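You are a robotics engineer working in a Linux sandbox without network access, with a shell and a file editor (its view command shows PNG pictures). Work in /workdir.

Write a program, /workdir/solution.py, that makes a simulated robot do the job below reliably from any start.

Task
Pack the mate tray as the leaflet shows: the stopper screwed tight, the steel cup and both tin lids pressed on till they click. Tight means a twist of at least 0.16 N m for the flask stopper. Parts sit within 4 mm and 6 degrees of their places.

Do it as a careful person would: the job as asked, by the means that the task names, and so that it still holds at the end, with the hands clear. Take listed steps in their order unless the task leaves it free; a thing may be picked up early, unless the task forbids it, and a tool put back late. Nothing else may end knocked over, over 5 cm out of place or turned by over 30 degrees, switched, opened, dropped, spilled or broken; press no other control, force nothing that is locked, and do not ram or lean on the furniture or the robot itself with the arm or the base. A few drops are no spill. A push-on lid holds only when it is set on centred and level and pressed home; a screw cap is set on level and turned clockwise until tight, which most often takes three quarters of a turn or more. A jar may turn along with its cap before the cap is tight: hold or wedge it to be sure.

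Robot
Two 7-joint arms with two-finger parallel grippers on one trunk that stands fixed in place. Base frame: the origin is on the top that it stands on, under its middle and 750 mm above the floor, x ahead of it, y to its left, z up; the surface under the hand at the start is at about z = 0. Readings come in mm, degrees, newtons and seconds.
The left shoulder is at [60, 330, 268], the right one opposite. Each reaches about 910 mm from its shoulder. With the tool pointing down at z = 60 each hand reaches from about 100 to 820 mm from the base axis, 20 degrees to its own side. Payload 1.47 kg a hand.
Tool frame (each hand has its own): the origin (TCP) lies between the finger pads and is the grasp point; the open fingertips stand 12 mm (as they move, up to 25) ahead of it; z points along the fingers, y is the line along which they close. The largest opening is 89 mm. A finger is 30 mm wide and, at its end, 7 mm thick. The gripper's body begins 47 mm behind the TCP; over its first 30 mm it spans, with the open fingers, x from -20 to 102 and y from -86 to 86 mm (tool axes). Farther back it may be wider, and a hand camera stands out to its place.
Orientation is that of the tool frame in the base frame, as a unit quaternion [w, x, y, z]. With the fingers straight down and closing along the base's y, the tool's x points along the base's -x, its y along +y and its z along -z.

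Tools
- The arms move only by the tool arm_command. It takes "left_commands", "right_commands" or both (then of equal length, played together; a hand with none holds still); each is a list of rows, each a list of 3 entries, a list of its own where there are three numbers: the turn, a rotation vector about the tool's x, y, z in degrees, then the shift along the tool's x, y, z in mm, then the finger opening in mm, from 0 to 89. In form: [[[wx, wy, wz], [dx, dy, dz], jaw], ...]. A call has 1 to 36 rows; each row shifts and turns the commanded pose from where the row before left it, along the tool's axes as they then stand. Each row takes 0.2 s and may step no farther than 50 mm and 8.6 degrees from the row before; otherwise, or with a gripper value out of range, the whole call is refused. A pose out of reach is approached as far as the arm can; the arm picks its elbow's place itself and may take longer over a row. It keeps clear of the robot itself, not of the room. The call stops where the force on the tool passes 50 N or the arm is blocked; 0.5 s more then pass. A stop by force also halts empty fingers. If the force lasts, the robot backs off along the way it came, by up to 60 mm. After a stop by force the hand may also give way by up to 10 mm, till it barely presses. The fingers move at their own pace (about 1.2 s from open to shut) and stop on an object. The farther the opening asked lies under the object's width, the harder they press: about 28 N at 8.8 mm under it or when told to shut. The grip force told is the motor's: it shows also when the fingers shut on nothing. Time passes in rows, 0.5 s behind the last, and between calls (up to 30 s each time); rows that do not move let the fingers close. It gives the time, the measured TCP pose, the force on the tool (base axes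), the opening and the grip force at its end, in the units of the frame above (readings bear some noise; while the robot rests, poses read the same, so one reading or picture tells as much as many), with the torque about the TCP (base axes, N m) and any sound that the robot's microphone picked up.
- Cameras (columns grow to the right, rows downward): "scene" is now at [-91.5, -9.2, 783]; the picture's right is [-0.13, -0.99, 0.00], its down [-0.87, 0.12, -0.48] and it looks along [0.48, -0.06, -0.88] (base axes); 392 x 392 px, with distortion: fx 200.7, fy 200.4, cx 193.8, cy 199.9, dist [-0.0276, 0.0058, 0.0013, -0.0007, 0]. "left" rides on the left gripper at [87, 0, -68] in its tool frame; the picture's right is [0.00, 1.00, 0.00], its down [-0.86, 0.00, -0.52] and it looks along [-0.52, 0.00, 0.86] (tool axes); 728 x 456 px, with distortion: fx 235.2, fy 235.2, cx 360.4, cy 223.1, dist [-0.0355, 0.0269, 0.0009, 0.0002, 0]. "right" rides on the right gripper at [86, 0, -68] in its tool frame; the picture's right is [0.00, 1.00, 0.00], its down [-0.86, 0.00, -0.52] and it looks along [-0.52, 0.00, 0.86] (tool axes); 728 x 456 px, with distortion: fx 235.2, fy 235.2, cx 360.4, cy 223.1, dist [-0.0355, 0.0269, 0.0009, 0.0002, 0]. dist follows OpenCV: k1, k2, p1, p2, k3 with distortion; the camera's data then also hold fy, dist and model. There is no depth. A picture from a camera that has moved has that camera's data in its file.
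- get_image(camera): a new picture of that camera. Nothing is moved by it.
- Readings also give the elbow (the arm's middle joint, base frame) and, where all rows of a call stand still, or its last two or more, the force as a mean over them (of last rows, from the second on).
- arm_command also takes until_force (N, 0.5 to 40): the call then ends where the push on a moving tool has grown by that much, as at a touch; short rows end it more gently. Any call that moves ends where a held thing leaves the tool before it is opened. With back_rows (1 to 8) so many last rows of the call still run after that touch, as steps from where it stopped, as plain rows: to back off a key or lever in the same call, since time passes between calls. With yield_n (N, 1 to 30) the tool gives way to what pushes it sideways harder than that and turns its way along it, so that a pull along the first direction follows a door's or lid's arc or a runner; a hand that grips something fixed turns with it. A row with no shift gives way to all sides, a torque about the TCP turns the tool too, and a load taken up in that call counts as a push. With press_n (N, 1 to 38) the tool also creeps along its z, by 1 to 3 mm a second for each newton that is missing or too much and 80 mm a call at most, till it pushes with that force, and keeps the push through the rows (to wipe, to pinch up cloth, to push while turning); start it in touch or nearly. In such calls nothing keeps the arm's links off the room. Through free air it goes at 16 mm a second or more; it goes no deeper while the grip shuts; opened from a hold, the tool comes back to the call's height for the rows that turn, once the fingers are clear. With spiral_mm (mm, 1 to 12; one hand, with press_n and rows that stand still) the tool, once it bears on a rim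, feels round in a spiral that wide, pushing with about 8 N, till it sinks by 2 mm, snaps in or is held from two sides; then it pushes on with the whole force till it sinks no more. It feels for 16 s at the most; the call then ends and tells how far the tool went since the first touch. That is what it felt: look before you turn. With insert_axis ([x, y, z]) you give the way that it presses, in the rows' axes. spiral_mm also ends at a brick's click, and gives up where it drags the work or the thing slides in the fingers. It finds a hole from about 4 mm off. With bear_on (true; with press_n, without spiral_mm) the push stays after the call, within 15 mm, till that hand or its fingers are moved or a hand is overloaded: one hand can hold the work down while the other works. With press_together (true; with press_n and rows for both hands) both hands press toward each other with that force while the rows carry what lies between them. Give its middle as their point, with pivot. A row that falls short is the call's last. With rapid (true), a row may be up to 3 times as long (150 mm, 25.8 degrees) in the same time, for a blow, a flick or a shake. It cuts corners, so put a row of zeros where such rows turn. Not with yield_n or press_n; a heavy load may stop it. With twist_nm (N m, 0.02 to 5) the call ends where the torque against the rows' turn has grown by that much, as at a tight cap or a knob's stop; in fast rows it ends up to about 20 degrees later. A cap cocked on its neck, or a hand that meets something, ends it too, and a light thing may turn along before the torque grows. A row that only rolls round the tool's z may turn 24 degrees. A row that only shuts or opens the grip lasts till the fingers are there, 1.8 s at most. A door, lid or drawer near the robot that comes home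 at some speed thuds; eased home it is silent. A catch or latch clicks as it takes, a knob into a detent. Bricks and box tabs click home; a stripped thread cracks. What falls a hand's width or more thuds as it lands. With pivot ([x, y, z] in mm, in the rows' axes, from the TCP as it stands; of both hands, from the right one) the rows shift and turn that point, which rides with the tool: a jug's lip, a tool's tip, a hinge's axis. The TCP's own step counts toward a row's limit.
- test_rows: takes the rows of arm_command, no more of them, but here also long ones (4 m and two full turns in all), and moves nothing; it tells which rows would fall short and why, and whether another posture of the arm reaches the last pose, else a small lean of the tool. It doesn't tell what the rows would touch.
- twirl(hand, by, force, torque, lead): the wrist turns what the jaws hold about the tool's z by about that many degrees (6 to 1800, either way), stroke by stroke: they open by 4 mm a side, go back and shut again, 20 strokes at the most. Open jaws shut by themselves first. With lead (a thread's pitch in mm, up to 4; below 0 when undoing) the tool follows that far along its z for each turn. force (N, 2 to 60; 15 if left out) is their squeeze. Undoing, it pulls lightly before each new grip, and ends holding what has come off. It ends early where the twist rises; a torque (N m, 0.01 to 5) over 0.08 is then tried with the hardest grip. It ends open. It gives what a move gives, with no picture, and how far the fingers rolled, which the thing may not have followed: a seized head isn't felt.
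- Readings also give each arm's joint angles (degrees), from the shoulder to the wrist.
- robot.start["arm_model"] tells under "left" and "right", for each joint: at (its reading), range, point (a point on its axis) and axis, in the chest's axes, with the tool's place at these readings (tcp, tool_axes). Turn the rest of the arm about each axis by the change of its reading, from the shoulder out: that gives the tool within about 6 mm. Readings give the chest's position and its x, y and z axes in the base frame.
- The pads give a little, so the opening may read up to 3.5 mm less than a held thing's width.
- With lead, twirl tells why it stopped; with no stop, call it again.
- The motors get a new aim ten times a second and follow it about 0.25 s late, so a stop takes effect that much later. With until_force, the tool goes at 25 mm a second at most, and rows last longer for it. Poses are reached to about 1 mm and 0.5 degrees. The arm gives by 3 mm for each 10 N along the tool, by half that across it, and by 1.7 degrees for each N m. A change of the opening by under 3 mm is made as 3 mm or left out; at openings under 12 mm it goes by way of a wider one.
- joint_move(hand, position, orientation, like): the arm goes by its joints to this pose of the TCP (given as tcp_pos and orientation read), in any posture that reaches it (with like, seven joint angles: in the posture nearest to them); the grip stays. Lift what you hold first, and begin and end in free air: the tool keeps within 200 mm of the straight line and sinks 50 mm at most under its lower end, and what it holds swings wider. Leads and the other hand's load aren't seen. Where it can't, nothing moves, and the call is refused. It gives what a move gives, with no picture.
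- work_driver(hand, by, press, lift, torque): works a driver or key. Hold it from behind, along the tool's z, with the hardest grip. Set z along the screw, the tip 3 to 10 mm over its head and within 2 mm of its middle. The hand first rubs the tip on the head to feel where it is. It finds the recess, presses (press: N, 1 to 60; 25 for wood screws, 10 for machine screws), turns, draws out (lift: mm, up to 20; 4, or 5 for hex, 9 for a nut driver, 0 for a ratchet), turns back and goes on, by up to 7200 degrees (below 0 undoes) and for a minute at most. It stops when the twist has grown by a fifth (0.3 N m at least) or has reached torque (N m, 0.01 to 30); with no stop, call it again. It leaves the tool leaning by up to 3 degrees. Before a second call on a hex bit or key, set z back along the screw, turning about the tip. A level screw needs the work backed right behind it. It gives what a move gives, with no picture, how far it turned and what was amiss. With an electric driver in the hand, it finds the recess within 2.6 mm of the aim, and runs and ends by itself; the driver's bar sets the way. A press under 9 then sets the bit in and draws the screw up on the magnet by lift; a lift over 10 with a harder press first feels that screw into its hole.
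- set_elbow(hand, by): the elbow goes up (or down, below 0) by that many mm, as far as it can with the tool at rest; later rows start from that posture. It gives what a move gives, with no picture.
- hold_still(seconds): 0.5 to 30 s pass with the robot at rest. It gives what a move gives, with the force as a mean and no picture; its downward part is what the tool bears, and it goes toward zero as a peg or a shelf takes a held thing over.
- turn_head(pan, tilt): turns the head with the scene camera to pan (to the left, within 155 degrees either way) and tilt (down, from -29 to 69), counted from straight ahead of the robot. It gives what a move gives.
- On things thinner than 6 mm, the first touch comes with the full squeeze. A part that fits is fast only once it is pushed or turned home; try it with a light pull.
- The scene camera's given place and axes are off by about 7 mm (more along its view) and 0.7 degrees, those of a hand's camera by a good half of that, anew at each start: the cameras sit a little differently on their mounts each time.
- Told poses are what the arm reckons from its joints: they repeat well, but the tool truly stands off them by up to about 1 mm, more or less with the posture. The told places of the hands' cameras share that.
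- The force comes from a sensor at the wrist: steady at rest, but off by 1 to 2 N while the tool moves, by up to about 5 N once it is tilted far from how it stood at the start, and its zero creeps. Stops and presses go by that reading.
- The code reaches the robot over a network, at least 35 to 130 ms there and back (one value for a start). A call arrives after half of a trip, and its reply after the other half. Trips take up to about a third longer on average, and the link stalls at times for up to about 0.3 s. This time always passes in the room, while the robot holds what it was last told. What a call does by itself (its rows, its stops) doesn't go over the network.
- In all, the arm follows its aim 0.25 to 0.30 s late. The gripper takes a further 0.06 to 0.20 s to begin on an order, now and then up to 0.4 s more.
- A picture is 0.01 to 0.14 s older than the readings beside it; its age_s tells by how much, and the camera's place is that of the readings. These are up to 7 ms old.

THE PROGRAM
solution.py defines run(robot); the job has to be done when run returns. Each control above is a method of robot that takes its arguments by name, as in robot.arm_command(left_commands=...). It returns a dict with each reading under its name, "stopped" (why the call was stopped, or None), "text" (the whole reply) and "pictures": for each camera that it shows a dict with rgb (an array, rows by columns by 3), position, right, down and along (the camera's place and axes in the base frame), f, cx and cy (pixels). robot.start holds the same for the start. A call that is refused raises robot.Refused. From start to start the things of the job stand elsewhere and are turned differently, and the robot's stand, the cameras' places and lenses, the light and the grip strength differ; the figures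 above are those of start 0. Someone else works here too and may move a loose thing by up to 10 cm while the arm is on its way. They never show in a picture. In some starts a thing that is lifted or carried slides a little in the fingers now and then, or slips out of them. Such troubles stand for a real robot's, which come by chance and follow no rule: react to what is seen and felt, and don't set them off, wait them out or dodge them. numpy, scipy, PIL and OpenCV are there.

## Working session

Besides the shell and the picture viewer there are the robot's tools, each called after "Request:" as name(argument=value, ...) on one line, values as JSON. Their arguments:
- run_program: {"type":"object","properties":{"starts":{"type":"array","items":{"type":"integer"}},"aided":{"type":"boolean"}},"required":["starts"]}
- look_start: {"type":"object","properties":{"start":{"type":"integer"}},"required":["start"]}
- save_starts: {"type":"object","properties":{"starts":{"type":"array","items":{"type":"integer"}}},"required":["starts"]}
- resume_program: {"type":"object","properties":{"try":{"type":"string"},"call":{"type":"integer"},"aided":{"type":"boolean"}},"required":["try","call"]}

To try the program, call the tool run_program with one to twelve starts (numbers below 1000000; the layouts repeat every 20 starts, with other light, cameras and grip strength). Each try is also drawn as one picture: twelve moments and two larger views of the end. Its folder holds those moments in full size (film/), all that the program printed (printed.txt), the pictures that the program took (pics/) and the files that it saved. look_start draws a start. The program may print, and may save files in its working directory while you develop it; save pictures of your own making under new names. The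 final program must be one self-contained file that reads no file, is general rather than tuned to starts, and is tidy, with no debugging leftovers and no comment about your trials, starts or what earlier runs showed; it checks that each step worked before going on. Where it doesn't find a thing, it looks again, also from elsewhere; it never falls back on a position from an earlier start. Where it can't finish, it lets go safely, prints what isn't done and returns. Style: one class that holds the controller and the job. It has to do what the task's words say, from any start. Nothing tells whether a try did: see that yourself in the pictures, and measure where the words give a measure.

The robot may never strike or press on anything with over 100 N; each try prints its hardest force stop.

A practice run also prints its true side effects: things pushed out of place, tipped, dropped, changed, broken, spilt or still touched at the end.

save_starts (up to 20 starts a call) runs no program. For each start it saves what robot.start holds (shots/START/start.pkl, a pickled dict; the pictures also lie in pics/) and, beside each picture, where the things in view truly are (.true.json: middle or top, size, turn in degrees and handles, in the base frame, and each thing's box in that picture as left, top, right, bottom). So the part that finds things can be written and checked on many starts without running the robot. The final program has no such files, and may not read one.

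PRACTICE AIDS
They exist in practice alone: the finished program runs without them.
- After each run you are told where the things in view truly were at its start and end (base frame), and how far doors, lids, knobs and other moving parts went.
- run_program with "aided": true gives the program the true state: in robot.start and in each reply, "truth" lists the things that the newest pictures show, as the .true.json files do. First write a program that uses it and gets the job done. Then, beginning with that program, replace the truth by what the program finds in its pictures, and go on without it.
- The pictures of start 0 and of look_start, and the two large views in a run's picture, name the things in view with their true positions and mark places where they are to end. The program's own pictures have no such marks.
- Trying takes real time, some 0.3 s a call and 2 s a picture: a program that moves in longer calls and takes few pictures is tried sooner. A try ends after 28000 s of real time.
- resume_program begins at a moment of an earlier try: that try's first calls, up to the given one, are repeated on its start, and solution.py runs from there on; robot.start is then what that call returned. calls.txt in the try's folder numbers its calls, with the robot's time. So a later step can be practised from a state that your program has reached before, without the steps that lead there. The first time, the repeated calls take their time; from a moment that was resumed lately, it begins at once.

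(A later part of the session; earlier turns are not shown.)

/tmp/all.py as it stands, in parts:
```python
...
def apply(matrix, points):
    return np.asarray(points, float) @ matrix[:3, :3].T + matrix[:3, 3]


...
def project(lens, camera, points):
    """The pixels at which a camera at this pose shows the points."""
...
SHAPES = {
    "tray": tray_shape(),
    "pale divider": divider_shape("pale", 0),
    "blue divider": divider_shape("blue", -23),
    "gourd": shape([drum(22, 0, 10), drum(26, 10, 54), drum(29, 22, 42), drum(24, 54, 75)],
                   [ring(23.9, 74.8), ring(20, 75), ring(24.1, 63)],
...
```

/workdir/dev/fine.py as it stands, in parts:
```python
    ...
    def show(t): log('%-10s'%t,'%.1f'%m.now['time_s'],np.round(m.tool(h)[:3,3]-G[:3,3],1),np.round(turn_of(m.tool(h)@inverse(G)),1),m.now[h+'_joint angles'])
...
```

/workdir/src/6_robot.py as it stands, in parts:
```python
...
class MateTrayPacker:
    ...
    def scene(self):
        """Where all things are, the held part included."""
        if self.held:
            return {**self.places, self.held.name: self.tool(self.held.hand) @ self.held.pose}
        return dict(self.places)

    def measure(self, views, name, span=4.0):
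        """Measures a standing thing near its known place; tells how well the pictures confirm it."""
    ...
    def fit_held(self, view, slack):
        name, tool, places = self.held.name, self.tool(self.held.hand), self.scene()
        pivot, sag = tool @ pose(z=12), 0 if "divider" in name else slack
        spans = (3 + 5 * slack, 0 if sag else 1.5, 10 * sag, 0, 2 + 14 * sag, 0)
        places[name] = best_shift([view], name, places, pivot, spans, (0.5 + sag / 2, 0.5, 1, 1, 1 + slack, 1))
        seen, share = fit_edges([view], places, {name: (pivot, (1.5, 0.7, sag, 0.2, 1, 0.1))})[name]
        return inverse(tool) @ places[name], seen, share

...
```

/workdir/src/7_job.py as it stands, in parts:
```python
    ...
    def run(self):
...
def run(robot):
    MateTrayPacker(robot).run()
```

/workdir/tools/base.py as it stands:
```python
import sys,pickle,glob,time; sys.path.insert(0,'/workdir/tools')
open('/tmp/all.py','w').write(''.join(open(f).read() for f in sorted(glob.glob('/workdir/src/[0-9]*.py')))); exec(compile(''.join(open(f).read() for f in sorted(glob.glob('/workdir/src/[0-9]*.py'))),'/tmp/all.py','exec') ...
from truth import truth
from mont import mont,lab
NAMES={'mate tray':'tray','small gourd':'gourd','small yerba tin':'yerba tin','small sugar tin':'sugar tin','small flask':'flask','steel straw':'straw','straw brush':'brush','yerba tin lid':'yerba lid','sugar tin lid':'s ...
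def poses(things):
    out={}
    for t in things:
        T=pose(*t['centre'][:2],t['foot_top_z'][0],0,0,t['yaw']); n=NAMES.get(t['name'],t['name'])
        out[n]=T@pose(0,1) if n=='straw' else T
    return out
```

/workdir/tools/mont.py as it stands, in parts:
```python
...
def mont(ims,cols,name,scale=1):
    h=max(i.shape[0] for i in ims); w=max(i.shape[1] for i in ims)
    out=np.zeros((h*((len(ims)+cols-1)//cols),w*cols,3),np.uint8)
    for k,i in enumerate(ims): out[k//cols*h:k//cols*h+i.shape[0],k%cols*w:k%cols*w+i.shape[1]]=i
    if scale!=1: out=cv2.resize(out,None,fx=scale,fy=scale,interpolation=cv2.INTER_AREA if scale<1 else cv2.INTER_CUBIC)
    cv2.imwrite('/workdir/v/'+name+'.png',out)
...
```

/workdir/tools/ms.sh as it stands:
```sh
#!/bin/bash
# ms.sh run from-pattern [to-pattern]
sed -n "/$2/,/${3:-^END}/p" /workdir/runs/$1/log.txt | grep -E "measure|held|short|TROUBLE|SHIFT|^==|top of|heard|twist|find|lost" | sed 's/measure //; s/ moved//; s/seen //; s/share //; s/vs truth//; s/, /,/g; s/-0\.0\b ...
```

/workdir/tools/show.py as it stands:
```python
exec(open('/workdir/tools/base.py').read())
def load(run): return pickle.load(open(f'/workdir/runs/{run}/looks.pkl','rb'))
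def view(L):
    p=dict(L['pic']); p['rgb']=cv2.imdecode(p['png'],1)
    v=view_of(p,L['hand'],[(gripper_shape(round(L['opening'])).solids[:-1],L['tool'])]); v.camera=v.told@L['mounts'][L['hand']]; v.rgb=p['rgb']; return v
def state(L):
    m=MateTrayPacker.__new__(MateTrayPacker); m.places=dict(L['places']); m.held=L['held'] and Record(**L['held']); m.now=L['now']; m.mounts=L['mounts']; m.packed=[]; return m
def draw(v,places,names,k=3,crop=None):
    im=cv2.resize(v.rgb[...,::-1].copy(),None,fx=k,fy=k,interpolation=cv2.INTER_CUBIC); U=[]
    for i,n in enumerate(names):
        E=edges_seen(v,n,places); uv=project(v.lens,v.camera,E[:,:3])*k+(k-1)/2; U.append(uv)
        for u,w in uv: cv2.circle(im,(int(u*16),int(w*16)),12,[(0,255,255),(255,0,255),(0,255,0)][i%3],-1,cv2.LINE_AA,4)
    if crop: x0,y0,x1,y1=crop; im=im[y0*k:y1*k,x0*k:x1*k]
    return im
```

```bash
cd /workdir && grep MAP $(ls -d runs/*_start38 | tail -1)/log.txt | sed 's/, /,/g' | cut -c5-190
```

```text
u3 0 0 held [-24.3,0.0,52.8] ry 0.1 -> [-0.1,-0.5,-27.0,-0.2,-0.2,-0.2] F [0.2,0.3,-0.2] [-0.05,0.04,0.0]
u3 0.7 0 held [-24.5,0.1,52.8] ry 0.1 -> [0.2,-0.5,-33.9,-0.1,0.2,-0.2] F [0.7,0.3,-0.3] [-0.01,0.01,-0.01]
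u3 -0.7 0 held [-24.5,0.3,52.8] ry 0.2 -> [-1.0,-0.4,-27.0,-0.1,0.1,-0.2] F [-0.1,0.3,-0.5] [-0.04,0.03,-0.01]
u3 1.4 0 held [-24.7,0.2,52.8] ry 0.2 -> [0.4,-0.6,-34.1,-0.1,0.1,-0.2] F [1.0,0.4,0.0] [-0.02,0.0,-0.01]
u3 -1.4 0 held [-24.5,0.2,52.8] ry 0.1 -> [-1.2,-0.4,-26.9,-0.1,0.1,-0.2] F [0.2,0.1,-0.6] [0.0,0.06,0.0]
u3 0 0.7 held [-24.5,-0.0,52.8] ry 0.1 -> [-0.2,0.3,-26.3,-0.1,0.2,-0.2] F [-0.1,0.2,-0.3] [-0.03,0.0,-0.01]
u3 0 -0.7 held [-24.5,-0.1,52.8] ry 0.2 -> [0.2,-0.7,-34.0,-0.1,0.1,-0.1] F [0.1,-0.1,-0.6] [0.0,0.03,0.0]
yield 0 0 held [-24.4,-0.1,52.8] ry 0.2 -> [-0.0,-0.1,-27.0,-0.1,0.1,-0.2] F [-0.1,0.0,-0.5] [0.0,0.01,-0.01]
yield 0.7 0 held [-24.6,-0.0,52.8] ry 0.1 -> [-0.1,-0.0,-27.1,-0.1,0.1,-0.2] F [0.9,0.1,0.1] [-0.02,-0.01,0.0]
yield -0.7 0 held [-24.7,-0.0,52.8] ry 0.2 -> [-0.4,-0.5,-26.7,-0.1,0.1,-0.2] F [-0.1,0.3,-0.5] [-0.05,0.0,0.0]
yield 1.4 0 held [-24.5,-0.0,52.9] ry 0.1 -> [0.2,0.0,-32.4,-0.1,0.2,-0.1] F [0.1,0.1,-0.5] [-0.03,0.05,-0.01]
yield -1.4 0 held [-24.5,-0.1,52.8] ry 0.2 -> [-1.1,-0.4,-33.9,-0.1,0.1,-0.2] F [-0.6,0.1,-0.1] [-0.02,0.03,0.0]
yield 0 0.7 held [-24.8,0.1,52.9] ry 0.1 -> [-0.1,0.6,-26.5,0.1,0.1,-0.1] F [0.4,0.0,-0.3] [-0.05,0.05,-0.02]
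yield 0 -0.7 held [-25.0,0.1,52.9] ry 0.2 -> [-0.5,-0.6,-27.7,-0.1,0.0,-0.1] F [2.9,0.2,0.8] [0.05,-0.03,-0.03]
u6 0 0 held [-24.4,0.0,52.8] ry 0.2 -> [-0.2,-0.2,-26.7,-0.1,0.2,-0.1] F [0.4,-0.1,-0.6] [-0.03,-0.01,0.0]
u6 0.7 0 held [-24.6,0.0,52.9] ry 0.1 -> [-0.2,-0.5,-33.3,-0.1,0.3,-0.2] F [0.8,0.7,0.2] [-0.05,0.03,-0.01]
u6 -0.7 0 held [-24.4,0.1,52.9] ry 0.1 -> [-1.0,0.2,-27.0,-0.0,-0.2,-0.2] F [0.2,0.3,-0.5] [-0.05,0.06,0.0]
u6 1.4 0 held [-24.5,0.4,52.9] ry 0.1 -> [1.1,0.2,-32.1,-0.0,-0.4,-0.2] F [1.9,0.1,-1.4] [-0.03,-0.07,0.0]
u6 -1.4 0 held [-24.1,0.2,53.5] ry 1.2 -> [-1.2,-0.2,-31.1,0.1,-0.4,-0.1] F [-0.4,0.2,0.1] [-0.02,0.02,0.0]
u6 0 0.7 held [-23.5,0.2,53.5] ry 1.2 -> [-0.3,0.7,-26.8,0.0,0.1,-0.1] F [0.5,0.3,-0.4] [-0.05,0.1,0.0]
u6 0 -0.7 held [-24.2,0.4,53.5] ry 1.4 -> [-0.8,-0.5,-27.2,-0.0,0.3,-0.1] F [0.8,1.0,0.0] [0.01,0.11,-0.03]
```

```bash
cd /workdir && for s in 33 34 35 36 38 43; do echo "--- $s: $(sed -n '/== gourd/,$p' runs/022_start$s/log.txt | grep -E '^==|short by|top of' | sed 's/^== \(.*\) [0-9.]*$/| \1:/; s/  short by \([-0-9.]*\).*/\1/; s/  top of .* /top/' | tr '\n' ' ')"; grep SHIFT runs/022_start$s/log.txt | cut -c1-130; done; for s in 33 35 36 38; do echo "--- $s"; sed -n '/== gourd/,$p' runs/022_start$s/log.txt | grep -B5 -A3 -m1 TROUBLE | cut -c1-200; done
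```

```text
--- 33: | gourd: 38.1 37.7 35.8 35.8 38.2 39.5 37.0 25.8 4.2 | sugar tin: 0.7 | yerba tin: 
  SHIFT blue divider [286.0, 131.0, 41.0] -91.0 -> [290.0, 131.0, 39.0] -91.0 tilt 12
  SHIFT blue divider [290.0, 131.0, 39.0] -91.0 -> [287.0, 133.0, 29.0] -91.0 tilt 0
  SHIFT yerba lid [392.0, -225.0, 14.0] -89.0 -> [357.0, -202.0, 14.0] -92.0 tilt 0
--- 34: | gourd: 1.1 | sugar tin: -0.0 | yerba tin: 0.1 | sugar lid: 1.6 top1.8 | yerba lid: 1.7 top1.9 | flask: 0.1 | stopper: 6.8 top-0.7 | cup: 1.7 top2.0 | brush: -0.2 | straw: 0.2 
--- 35: | gourd: 1.5 | sugar tin: 0.4 | yerba tin: 0.5 | sugar lid: 1.9 top1.7 | yerba lid:    #373 654.7 arm_c l 30 {'until_force': 5} [170.2, -249.1, 110.2] F [-0.4, 0.3, -0.1] Tz -0.01 o 39.7  {'left hand out of reach, approached as far as the arm can': 'row 28 (row 28: the arm would meet the other arm; short by 4.0 mm and 0.0 degrees)'}     #381 671.2 arm_c l 30 {'until_force': 5} [171.8, -250.2, 105.3] F [0.0, 0.3, -0.2] Tz -0.01 o 39.7  {'left hand out of reach, approached as far as the arm can': 'row 29 (row 29: the arm would meet the other arm; short by 3.0 mm and 0.0 degrees)'}  
  SHIFT blue divider [204.0, 172.0, 40.0] -93.0 -> [209.0, 172.0, 39.0] -93.0 tilt 12
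  SHIFT blue divider [209.0, 172.0, 39.0] -93.0 -> [206.0, 172.0, 29.0] -93.0 tilt 1
  SHIFT blue divider [204.0, 173.0, 40.0] -92.0 -> [208.0, 173.0, 39.0] -92.0 tilt 12
  SHIFT blue divider [208.0, 173.0, 39.0] -92.0 -> [203.0, 173.0, 29.0] -93.0 tilt 7
  SHIFT blue divider [203.0, 173.0, 29.0] -93.0 -> [200.0, 173.0, 29.0] -93.0 tilt 0
  SHIFT stand [185.0, 174.0, 9.0] -93.0 -> [179.0, 174.0, 9.0] -93.0 tilt 0
--- 36: | gourd: 0.2 | sugar tin: 1.9 | yerba tin: 0.1 | sugar lid: 1.4 top1.6 | yerba lid: 1.2 top1.7 | flask: 0.2 | stopper: 6.9 top-0.4 | cup: 1.7 top2.1 | brush: 0.2 | straw: 0.0 
  SHIFT yerba lid [512.0, -351.0, 14.0] 148.0 -> [547.0, -386.0, 14.0] 146.0 tilt 0
  SHIFT yerba lid [547.0, -386.0, 14.0] 146.0 -> [553.0, -392.0, 14.0] 146.0 tilt 0
--- 38: | gourd: 1.0 | sugar tin: 0.8 | yerba tin: 0.6 | sugar lid: 3.2 top2.6 | yerba lid: 1.4 top2.1 | flask: 0.0 | stopper: 6.6 top-0.5 | cup: 14.0 14.5 14.0 1.2 top1.9 | brush: 0.0 | straw: 3.2 
  SHIFT blue divider [265.0, 146.0, 40.0] -95.0 -> [267.0, 142.0, 29.0] -96.0 tilt 3
--- 43: | gourd: 4.4 | sugar tin: 1.1 | yerba tin: 0.3 | sugar lid: 1.6 top2.0 | yerba lid: 1.5 top1.9 | flask: 0.9 | stopper: 7.0 top-0.5 | cup: 1.6 top2.2 | brush: 0.2 | straw: 35.9 36.0 35.7 35.6 35.6 36.0 36.0 35.9 35.6 35.8 35.9 36.0 36.0 33.3 31.8 -0.3 35.8 35.4 35.5 34.9 34.7 35.7 35.6 35.7 34.9 -0.5 
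  SHIFT blue divider [276.0, 44.0, 40.0] -66.0 -> [275.0, 44.0, 29.0] -67.0 tilt 0
--- 33
   #307 519.8 arm_c r 13 {'until_force': 5} [480.8, -224.4, 80.1] F [0.5, 0.0, 0.2] Tz 0.03 o 80.0   
  measure yerba tin look 57 moved [-0.3, -0.4, 0.0, 0.0, -0.0, -0.5] seen 261 share 0.60 vs truth ([1.7, -1.3, 0.0], 0)
   #310 523.0 arm_c r 1  [480.7, -224.4, 80.4] F [0.2, 0.0, 0.2] Tz 0.02 o 56.3   
  SHIFT yerba lid [392.0, -225.0, 14.0] -89.0 -> [357.0, -202.0, 14.0] -92.0 tilt 0
   #311 524.7 arm_c r 5  [480.7, -225.4, 140.2] F [0.5, 0.2, -0.1] Tz 0.03 o 40.3 stopped in row 5 (right hand): the held thing left the tool  
TROUBLE yerba tin the right hand fell short: stopped in row 5 (right hand): the held thing left the tool; the commanded pose is now the measured one
   #312 525.5 joint r   [480.7, -225.4, 140.1] F [0.4, 0.0, -0.1] Tz 0.03 o 0.0   [18, 0, -4, 132, 0, 48, -78]
   #313 526.3 arm_c r 1  [480.7, -225.4, 140.1] F [0.4, 0.1, -0.1] Tz 0.03 o 0.0   
   #314 527.5 arm_c r 3  [480.2, -225.5, 225.0] F [0.8, -0.1, -0.3] Tz 0.02 o 0.0   
--- 35
   #368 640.0 joint r   [-193.1, -689.9, 335.4] F [0.0, 0.3, -0.3] Tz 0.01 o 0.0   [-121, -8, -4, 108, 0, 80, 0]
   #369 644.0 joint l   [503.8, 517.0, 282.7] F [0.0, 0.1, -0.3] Tz 0.0 o 66.4   [-40, 1, 17, 107, 0, 72, 66]
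   #370 647.2 joint l   [156.2, -177.5, 224.8] F [-0.3, 0.3, -0.1] Tz -0.01 o 66.4   [77, 9, 3, 106, 0, 65, 132]
  measure yerba lid look 78 moved [-1.0, 0.5, -0.0, -0.0, 0.0, -0.0] seen 115 share 0.75 vs truth ([1.5, -0.6, 0.0], 0)
   #373 654.7 arm_c l 30 {'until_force': 5} [170.2, -249.1, 110.2] F [-0.4, 0.3, -0.1] Tz -0.01 o 39.7  {'left hand out of reach, approached as far as the arm can': 'row 28 (row 28: the arm would meet
TROUBLE yerba lid the left hand fell short: None
   #374 655.5 joint l   [170.3, -249.0, 110.1] F [-0.4, 0.3, 0.0] Tz 0.0 o 39.7   [77, 30, 3, 96, -2, 54, 133]
   #375 657.8 arm_c l 4  [159.8, -190.0, 225.2] F [0.1, 0.4, -0.1] Tz 0.0 o 39.7   
   #378 663.3 joint l   [156.5, -177.1, 224.3] F [-0.4, -0.2, -0.6] Tz 0.0 o 39.7   [73, 9, 7, 106, -1, 64, 103]
--- 36
  measure yerba lid look 61 moved [0.0, 0.2, 0.0, -0.0, 0.0, -0.0] seen 113 share 0.66 vs truth ([-0.5, 0.2, 0.0], 0)
  SHIFT yerba lid [512.0, -351.0, 14.0] 148.0 -> [547.0, -386.0, 14.0] 146.0 tilt 0
   #286 505.9 arm_c r 26 {'until_force': 5} [511.4, -350.6, 100.4] F [0.4, 0.0, 1.0] Tz 0.02 o 40.0   
  SHIFT yerba lid [547.0, -386.0, 14.0] 146.0 -> [553.0, -392.0, 14.0] 146.0 tilt 0
  measure yerba lid look 62 moved [-3.1, -3.4, -0.0, 0.0, -0.0, 0.0] seen 111 share 0.05 vs truth ([-37.1, 42.4, 0.0], 0)
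TROUBLE yerba lid the yerba lid isn't where it was expected
   #289 507.9 joint r   [511.5, -350.6, 100.7] F [0.3, -0.1, 0.8] Tz 0.01 o 40.0   [9, 8, -12, 131, 2, 42, -108]
   #290 509.2 arm_c r 4  [510.8, -350.3, 225.1] F [-0.3, 0.1, 0.3] Tz 0.0 o 40.0   
   #293 512.7 joint r   [552.6, -392.4, 225.3] F [-0.3, -0.1, 0.2] Tz 0.02 o 40.0   [-6, 5, -1, 111, 0, 64, -108]
--- 38
   #454 785.3 arm_c l 1  [142.3, -103.4, 225.2] F [0.2, 0.1, -0.2] Tz -0.01 o 79.5   
   #455 787.5 joint l   [403.6, -98.9, 225.5] F [0.0, -0.1, -0.2] Tz 0.0 o 79.5   [49, 16, 3, 98, -1, 67, -68]
  measure cup look 85 moved [-0.3, 0.3, -0.0, -0.0, -0.0, -0.0] seen 78 share 0.71 vs truth ([-0.4, 0.1, 0.0], 0)
   #458 794.6 arm_c l 26 {'until_force': 5} [402.7, -98.6, 94.9] F [0.3, 0.1, -0.2] Tz 0.0 o 79.5   
  measure cup look 86 moved [-0.1, 0.9, -0.0, -0.0, -0.0, 0.0] seen 78 share 0.29 vs truth ([-1.3, 0.3, 0.0], 0)
TROUBLE cup the cup isn't where it was expected
   #461 796.6 joint l   [402.7, -98.6, 95.0] F [0.2, 0.1, -0.2] Tz -0.01 o 79.5   [48, 24, 4, 108, -2, 48, -67]
   #462 798.0 arm_c l 4  [402.9, -98.6, 225.1] F [-0.1, 0.1, -0.8] Tz 0.0 o 79.5   
   #465 807.6 joint l   [402.9, -98.9, 224.9] F [-0.1, 0.2, -0.3] Tz -0.01 o 79.5   [50, 16, 1, 98, 0, 67, -23]
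```

```bash
cd /workdir && for s in 32 37 41 46; do echo "--- $s"; grep -A100 -m1 TROUBLE runs/022_start$s/log.txt | grep -v -E "held1|'until_force': 5" | sed 's/, /,/g' | cut -c1-150 | head -16; done;  grep -B6 -m1 TROUBLE runs/022_start36/log.txt | cut -c1-170
```

```text
--- 32
TROUBLE pale divider the pale divider doesn't go into the tray
   #89 146.5 joint l   [351.9,20.6,103.1] F [-0.3,-0.1,0.1] Tz 0.01 o 4.0   [45,3,2,136,-1,42,-123]
   #90 147.3 arm_c l 1  [351.9,20.6,103.1] F [-0.2,0.0,0.0] Tz 0.02 o 4.0   
   #91 149.1 arm_c l 5  [352.2,21.4,253.7] F [-0.3,0.1,-0.3] Tz 0.01 o 4.0   
   #94 153.3 joint l   [293.6,194.0,253.6] F [-0.1,0.0,0.0] Tz 0.01 o 4.0   [29,-42,0,148,1,74,-24]
  held0 pale divider look 23 moved [-0.0,-0.3,-0.0,-0.1,-0.0,0.1] seen 91 share 0.80 vs truth [ 0.7 -1.1 -0.1]
  measure stand look 23 moved [0.7,1.1,-0.0,-0.0,0.0,-0.1] seen 226 share 0.77 vs truth ([1.7,-0.9,-0.0],0)
  held0 pale divider look 24 moved [-0.0,0.2,-0.0,0.1,-0.0,-0.1] seen 91 share 0.76 vs truth [ 0.9 -0.7  0.2]
  measure stand look 24 moved [-0.7,-1.5,0.0,0.0,-0.0,0.1] seen 157 share 0.47 vs truth ([0.1,-1.2,-0.0],0)
   #100 164.4 joint l   [293.3,194.1,75.5] F [-0.2,-0.1,-0.1] Tz 0.01 o 4.0   [29,-23,1,168,2,35,-25]
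   #101 166.2 arm_c l 21 {'until_force': 3} [293.6,193.8,70.2] F [-0.1,0.0,0.6] Tz 0.0 o 4.0 stopped in row 6 (left hand): touch  
  short by 10.7 pale divider True [0.02,-0.02,0.0]
   #102 167.2 arm_c l 2  [293.5,193.7,70.2] F [0.4,-1.7,8.0] Tz 0.01 o 4.0   
   #103 168.4 arm_c l 2  [293.3,193.8,70.2] F [-0.3,0.2,0.6] Tz 0.01 o 4.0   
  SHIFT pale divider [292.0,194.0,40.0] -53.0 -> [296.0,197.0,39.0] -53.0 tilt 13
   #104 169.6 arm_c l 1  [293.3,193.8,70.2] F [-0.1,-0.1,0.0] Tz 0.01 o 22.0   
--- 37
TROUBLE pale divider the pale divider can't be put in as it is held
   #79 141.6 joint r   [224.6,-183.5,253.6] F [0.2,-0.2,0.5] Tz 0.0 o 4.0   [43,-54,-1,154,-1,80,-112]
   #80 142.5 arm_c r 1  [224.6,-183.4,253.6] F [0.1,-0.1,0.5] Tz 0.0 o 4.0   
   #83 144.7 joint r   [225.5,-183.5,253.6] F [0.6,-0.2,0.2] Tz 0.0 o 4.0   [43,-55,-1,155,-1,79,-113]
  held0 pale divider look 22 moved [0.0,0.2,0.0,0.2,-0.0,0.1] seen 91 share 0.80 vs truth [ 1.6 -1.1  0.2]
  measure tray look 22 moved [-0.2,0.1,0.0,-0.0,-0.0,-0.0] seen 396 share 0.95 vs truth ([0.8,-0.7,0.0],0)
TROUBLE pale divider the pale divider can't be put in as it is held
   #86 146.9 joint r   [225.1,-183.1,253.2] F [0.3,-0.1,0.3] Tz 0.0 o 4.0   [43,-55,-1,155,-1,79,-113]
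   #87 147.8 arm_c r 1  [225.1,-183.1,253.2] F [0.4,-0.2,0.3] Tz 0.0 o 4.0   
   #90 150.1 joint r   [225.1,-183.1,253.2] F [0.3,-0.1,0.4] Tz 0.0 o 4.0   [43,-55,-1,155,-1,79,-113]
  held0 pale divider look 24 moved [-0.0,0.0,-0.0,-0.0,-0.0,0.0] seen 91 share 0.81 vs truth [ 1.6 -1.1  0.2]
  measure tray look 24 moved [0.0,0.0,0.0,0.0,0.0,-0.0] seen 396 share 0.94 vs truth ([0.8,-0.7,0.0],0)
TROUBLE pale divider the pale divider can't be put in as it is held
   #93 152.4 joint r   [225.1,-183.1,253.2] F [0.3,-0.2,0.3] Tz 0.0 o 4.0   [43,-55,-1,155,-1,79,-113]
   #94 153.3 arm_c r 1  [225.1,-183.1,253.2] F [0.2,-0.1,0.3] Tz 0.0 o 4.0   
   #97 155.5 joint r   [225.1,-183.1,253.2] F [0.1,-0.2,0.3] Tz 0.0 o 4.0   [43,-55,-1,155,-1,79,-113]
--- 41
TROUBLE pale divider the pale divider doesn't go into the tray
   #90 141.1 joint l   [308.6,-86.1,102.2] F [-0.3,0.3,0.0] Tz 0.0 o 4.0   [54,13,6,123,-2,44,55]
   #91 141.8 arm_c l 1  [308.6,-86.2,102.3] F [-0.3,0.3,0.0] Tz 0.0 o 4.0   
   #92 143.4 arm_c l 5  [308.3,-86.2,253.8] F [0.0,0.5,0.0] Tz 0.0 o 4.0   
   #95 146.7 joint l   [281.0,94.1,253.3] F [-0.2,0.2,0.1] Tz 0.01 o 4.0   [47,-30,0,140,0,70,-17]
  held0 pale divider look 23 moved [-0.0,-0.0,0.0,0.1,0.0,-0.4] seen 89 share 0.75 vs truth [ 0.6  0.8 -0.2]
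  measure stand look 23 moved [-0.2,0.7,-0.0,0.0,0.0,0.0] seen 268 share 0.78 vs truth ([1.6,0.4,-0.0],0)
  held0 pale divider look 24 moved [-0.0,0.4,0.0,-0.1,-0.0,0.1] seen 89 share 0.71 vs truth [0.2 0.5 0.5]
  measure stand look 24 moved [-0.3,-1.6,0.0,-0.0,0.0,-0.0] seen 175 share 0.74 vs truth ([-0.0,-0.0,-0.0],0)
   #101 157.5 joint l   [280.2,93.6,75.0] F [-0.2,0.3,0.1] Tz 0.01 o 4.0   [46,-11,1,158,1,34,-18]
   #102 159.4 arm_c l 21 {'until_force': 3} [280.4,93.6,70.5] F [0.0,0.1,0.5] Tz 0.01 o 4.0 stopped in row 7 (left hand): touch  
  short by 11.0 pale divider True [-0.02,-0.01,0.01]
   #103 160.4 arm_c l 2  [280.3,93.9,70.5] F [-0.3,-0.7,10.4] Tz 0.01 o 4.0   
   #104 161.4 arm_c l 2  [280.1,94.1,70.5] F [-0.2,0.6,0.8] Tz 0.0 o 4.0   
  SHIFT pale divider [280.0,93.0,40.0] -64.0 -> [284.0,95.0,39.0] -64.0 tilt 12
   #105 162.6 arm_c l 1  [280.1,94.1,70.5] F [-0.1,0.2,0.1] Tz 0.0 o 22.1   
--- 46
TROUBLE blue divider the blue divider doesn't go into the tray
   #131 224.8 joint r   [342.4,-220.3,113.1] F [-0.3,-0.5,0.2] Tz -0.01 o 4.2   [21,-22,0,159,0,43,27]
   #132 225.7 arm_c r 1  [342.4,-220.3,113.0] F [-0.4,-0.3,-0.1] Tz 0.0 o 4.2   
   #133 227.3 arm_c r 5  [342.3,-220.5,254.0] F [-0.3,-0.5,0.1] Tz 0.0 o 4.2   
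   #136 230.6 joint r   [134.4,48.5,254.2] F [-0.3,-0.2,0.3] Tz 0.0 o 4.2   [76,-17,2,130,1,67,0]
  held0 blue divider look 31 moved [0.0,0.9,-0.0,-0.3,-0.0,-0.2] seen 70 share 0.71 vs truth [1.  0.2 0.7]
  measure stand look 31 moved [-0.7,1.6,0.0,0.0,-0.0,-0.8] seen 430 share 0.65 vs truth ([0.4,0.1,-0.0],0)
  held0 blue divider look 32 moved [-0.0,-0.2,-0.0,0.4,-0.0,-0.0] seen 70 share 0.64 vs truth [ 0.9 -0.5  0.7]
  measure stand look 32 moved [0.3,0.8,-0.0,0.0,0.0,0.5] seen 282 share 0.53 vs truth ([1.1,-0.4,-0.0],0)
   #142 241.6 joint r   [136.9,48.1,75.7] F [-0.4,-0.6,-0.1] Tz 0.0 o 4.2   [74,0,4,145,0,35,1]
   #143 243.7 arm_c r 22 {'until_force': 3} [136.7,48.0,70.5] F [0.1,-0.5,1.0] Tz 0.01 o 4.2 stopped in row 7 (right hand): touch  
  short by 11.1 blue divider True [-0.02,0.01,0.01]
   #144 244.7 arm_c r 2  [136.5,48.1,70.2] F [0.7,0.8,8.7] Tz 0.02 o 4.2   
   #145 245.7 arm_c r 2  [136.4,47.8,70.3] F [-0.2,-0.9,0.8] Tz 0.0 o 4.2   
  SHIFT blue divider [131.0,26.0,40.0] -103.0 -> [127.0,27.0,39.0] -103.0 tilt 12
   #146 246.9 arm_c r 1  [136.4,47.8,70.2] F [-0.3,-0.7,0.3] Tz 0.0 o 22.0   
   #61 110.0 joint r   [145.3, 94.0, 299.9] F [0.5, -0.3, -0.2] Tz 0.01 o 89.0   [77, -9, 1, 115, 0, 74, -120]
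  measure pale divider look 16 moved [-0.4, -2.1, -0.0, -0.0, -0.0, -1.9] seen 380 share 0.84 vs truth ([0.3, 0.7, -0.0], 1)
   #64 115.4 joint r   [129.5, 23.3, 319.6] F [0.4, -0.4, 0.0] Tz 0.05 o 89.0   [82, -42, 2, 146, -11, 54, 30]
   #65 117.8 joint r   [160.9, 191.1, 224.8] F [0.0, 0.0, 0.4] Tz 0.02 o 89.0   [82, -2, -1, 128, -18, 32, 36]
  measure pale divider look 17 moved [0.0, 0.1, 0.0, -0.0, 0.0, -0.2] seen 138 share 0.72 vs truth ([0.3, 0.7, -0.0], 0)
   #68 123.8 arm_c r 24 {'until_force': 5} [169.6, 239.8, 139.3] F [-0.1, 0.0, -0.3] Tz 0.02 o 21.8  {'right hand out of reach, approached as far as the arm can': 'row 21
TROUBLE pale divider the right hand fell short: None
```

```bash
cd /workdir && cat > /tmp/a.py <<'E'
exec(open('/workdir/tools/show.py').read())
ims=[]
Ls=load('022_start33')
for i in (56,57,58,59): 
    L=Ls[i]; ims.append(lab(view(L).rgb[...,::-1].copy(),i)); print(i,L['truth']['small yerba tin'])
mont(ims,2,'a')
E
python /tmp/a.py; W=150 tools/ms.sh 022_start33 "== gourd" "== sugar tin" | head -24
```

```text
56 {'name': 'small yerba tin', 'centre': [479.0, -224.0, 44.0], 'size': [57.0, 57.0, 88.0], 'yaw': 32.0, 'tilt': 0, 'foot_top_z': [0.0, 88.0]}
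57 {'name': 'small yerba tin', 'centre': [479.0, -224.0, 44.0], 'size': [57.0, 57.0, 88.0], 'yaw': 32.0, 'tilt': 0, 'foot_top_z': [0.0, 88.0]}
58 {'name': 'small yerba tin', 'centre': [415.0, -263.0, 29.0], 'size': [57.0, 57.0, 88.0], 'yaw': -69.0, 'tilt': 90, 'foot_top_z': [-10.0, 67.0]}
59 {'name': 'small yerba tin', 'centre': [415.0, -263.0, 29.0], 'size': [57.0, 57.0, 88.0], 'yaw': -69.0, 'tilt': 90, 'foot_top_z': [-10.0, 67.0]}
== gourd 323.7
  gourd look 43 [0.1,-0.3,0,0,0,0] 134 0.81  ([1.0,-1.5,0],0)
  gourd look 44 [-0.3,0.3,0,0,0,0] 140 0.59  ([0.7,-1.3,0],0)
  gourd look 45 [0.5,0.2,0,0,0,0] 140 0.51  ([1.1,-1.0,0],0)
  held0 gourd look 46 [-1.2,0.4,0,0.3,-0.7,0] 109 0.30  [-0.8 -2.2  0.3]
  held1 gourd look 46 [3.9,0.6,-4.2,0.6,3.7,0] 109 0.52  [3.9 7.3 4.7]
  tray look 46 [0.7,-0.2,0,0,0,0.2] 284 0.96  ([1.1,-1.4,0],0)
  held0 gourd look 47 [0,0.2,0,0.1,-0.1,0] 112 0.48  [3.1 4.5 6.2]
  held1 gourd look 47 [-1.9,0.8,2.0,-0.4,-1.7,0] 112 0.54  [2.4 0.5 4.3]
  tray look 47 [-0.5,0.4,0,0,0,0] 262 0.88  ([1.5,-0.9,0],0)
  short by 38.1 gourd False [0.04,-0.02,-0.01]
  short by 37.7 gourd False [0.02,0,-0.01]
  short by 35.8 gourd False [0.06,-0.05,0]
  short by 35.8 gourd False [0.06,-0.01,-0.01]
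  short by 38.2 gourd False [0.01,-0.07,0]
  short by 39.5 gourd False [0.04,-0.03,-0.01]
  short by 37.0 gourd False [0.07,-0.04,0.01]
  short by 25.8 gourd False [0.04,-0.07,0]
  short by 4.2 gourd True [0.04,-0.04,0.01]
  gourd look 48 [-2.2,-2.7,0,0,0,0] 141 0.48  ([1.7,-0.9,0],0)
== sugar tin 439.1
```

View /workdir/v/a.png

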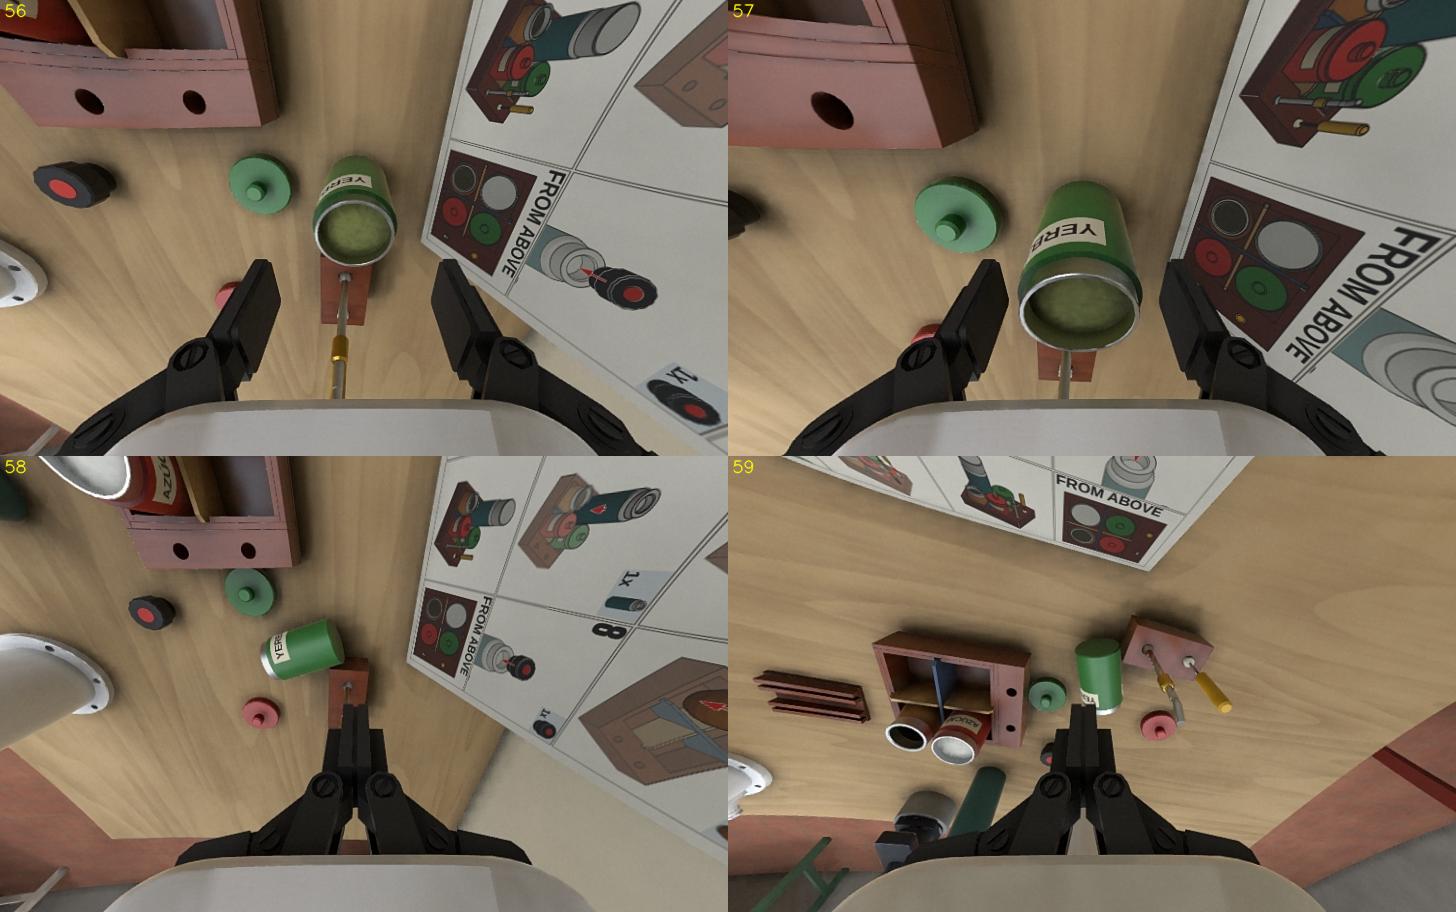

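```bash
cd /workdir && W=130 tools/ms.sh 022_start43 "== straw" | grep -v short | head -12; cat > /tmp/a.py <<'E'
exec(open('/workdir/tools/show.py').read())
ims=[]
def one(run,i,n,k=3):
    L=load(run)[i]; v=view(L); m=state(L)
    if m.held: m.held.pose=m.fit_held(v,0)[0]
    else: m.places[n]=m.measure([v],n)[0]
    P=m.scene(); c=project(v.lens,v.camera,apply(P[n],[(0,0,SHAPES[n].high[2]*.6)]))[0].astype(int)
    x0=int(np.clip(c[0]-65,0,728-130)); y0=int(np.clip(c[1]-100,0,456-200))
    ims.append(lab(draw(v,P,[n],k,(x0,y0,x0+130,y0+200)),run[-2:]+' %d'%i))
one('022_start33',45,'gourd'); one('022_start33',46,'gourd'); one('022_start38',86,'cup')
Ls=load('022_start43'); idx=[i for i,L in enumerate(Ls) if L['step']=='straw']; print(idx)
one('022_start43',idx[2],'straw'); one('022_start43',idx[3],'straw'); one('022_start43',idx[4],'straw')
Ls=load('022_start34'); idx=[i for i,L in enumerate(Ls) if L['step']=='gourd']; one('022_start34',idx[3],'gourd'); one('022_start34',idx[0],'gourd')
mont(ims,4,'a')
E
python /tmp/a.py
```

```text
== straw 998.7
  straw look 108 [0.4,-1.5,0,0,0,0] 100 0.64  ([0.2,-1.4,0],0)
  straw look 109 [-0.7,0.9,0,0,0,0] 100 0.60  ([0.9,-0.4,0],0)
  straw look 110 [0.8,-1.7,0,0,0,0] 102 0.66  ([-0.5,-1.5,0],0)
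  held0 straw look 111 [-2.1,0.6,0.1,-0.4,-0.2,0] 100 0.79  [ 1.  -0.6  0.5]
  held1 straw look 111 [-6.6,0.1,2.7,-0.1,-15.9,0] 95 0.47  [ 11.2 -34.4   2.6]
  tray look 111 [-0.1,-0.1,0,0,0,-0.1] 237 0.73  ([1.0,-0.5,0],0)
  held0 straw look 112 [1.5,0.1,0,0.3,2.5,0] 101 0.67  [-1.6  6.2  0.5]
  held1 straw look 112 [-0.2,0,-3.6,0.2,4.2,0] 100 0.73  [-2.2  8.6  4.7]
  tray look 112 [0,-0.4,0,0,0,0] 202 0.75  ([1.1,-0.1,0],0)
TROUBLE straw the straw doesn't go into the tray
  held0 straw look 114 [-0.5,-1.3,0,0.1,-2.6,0] 104 0.74  [3.1 1.  0.2]
[108, 109, 110, 111, 112, 113, 114, 115, 116, 117, 118, 119, 120, 121]
```

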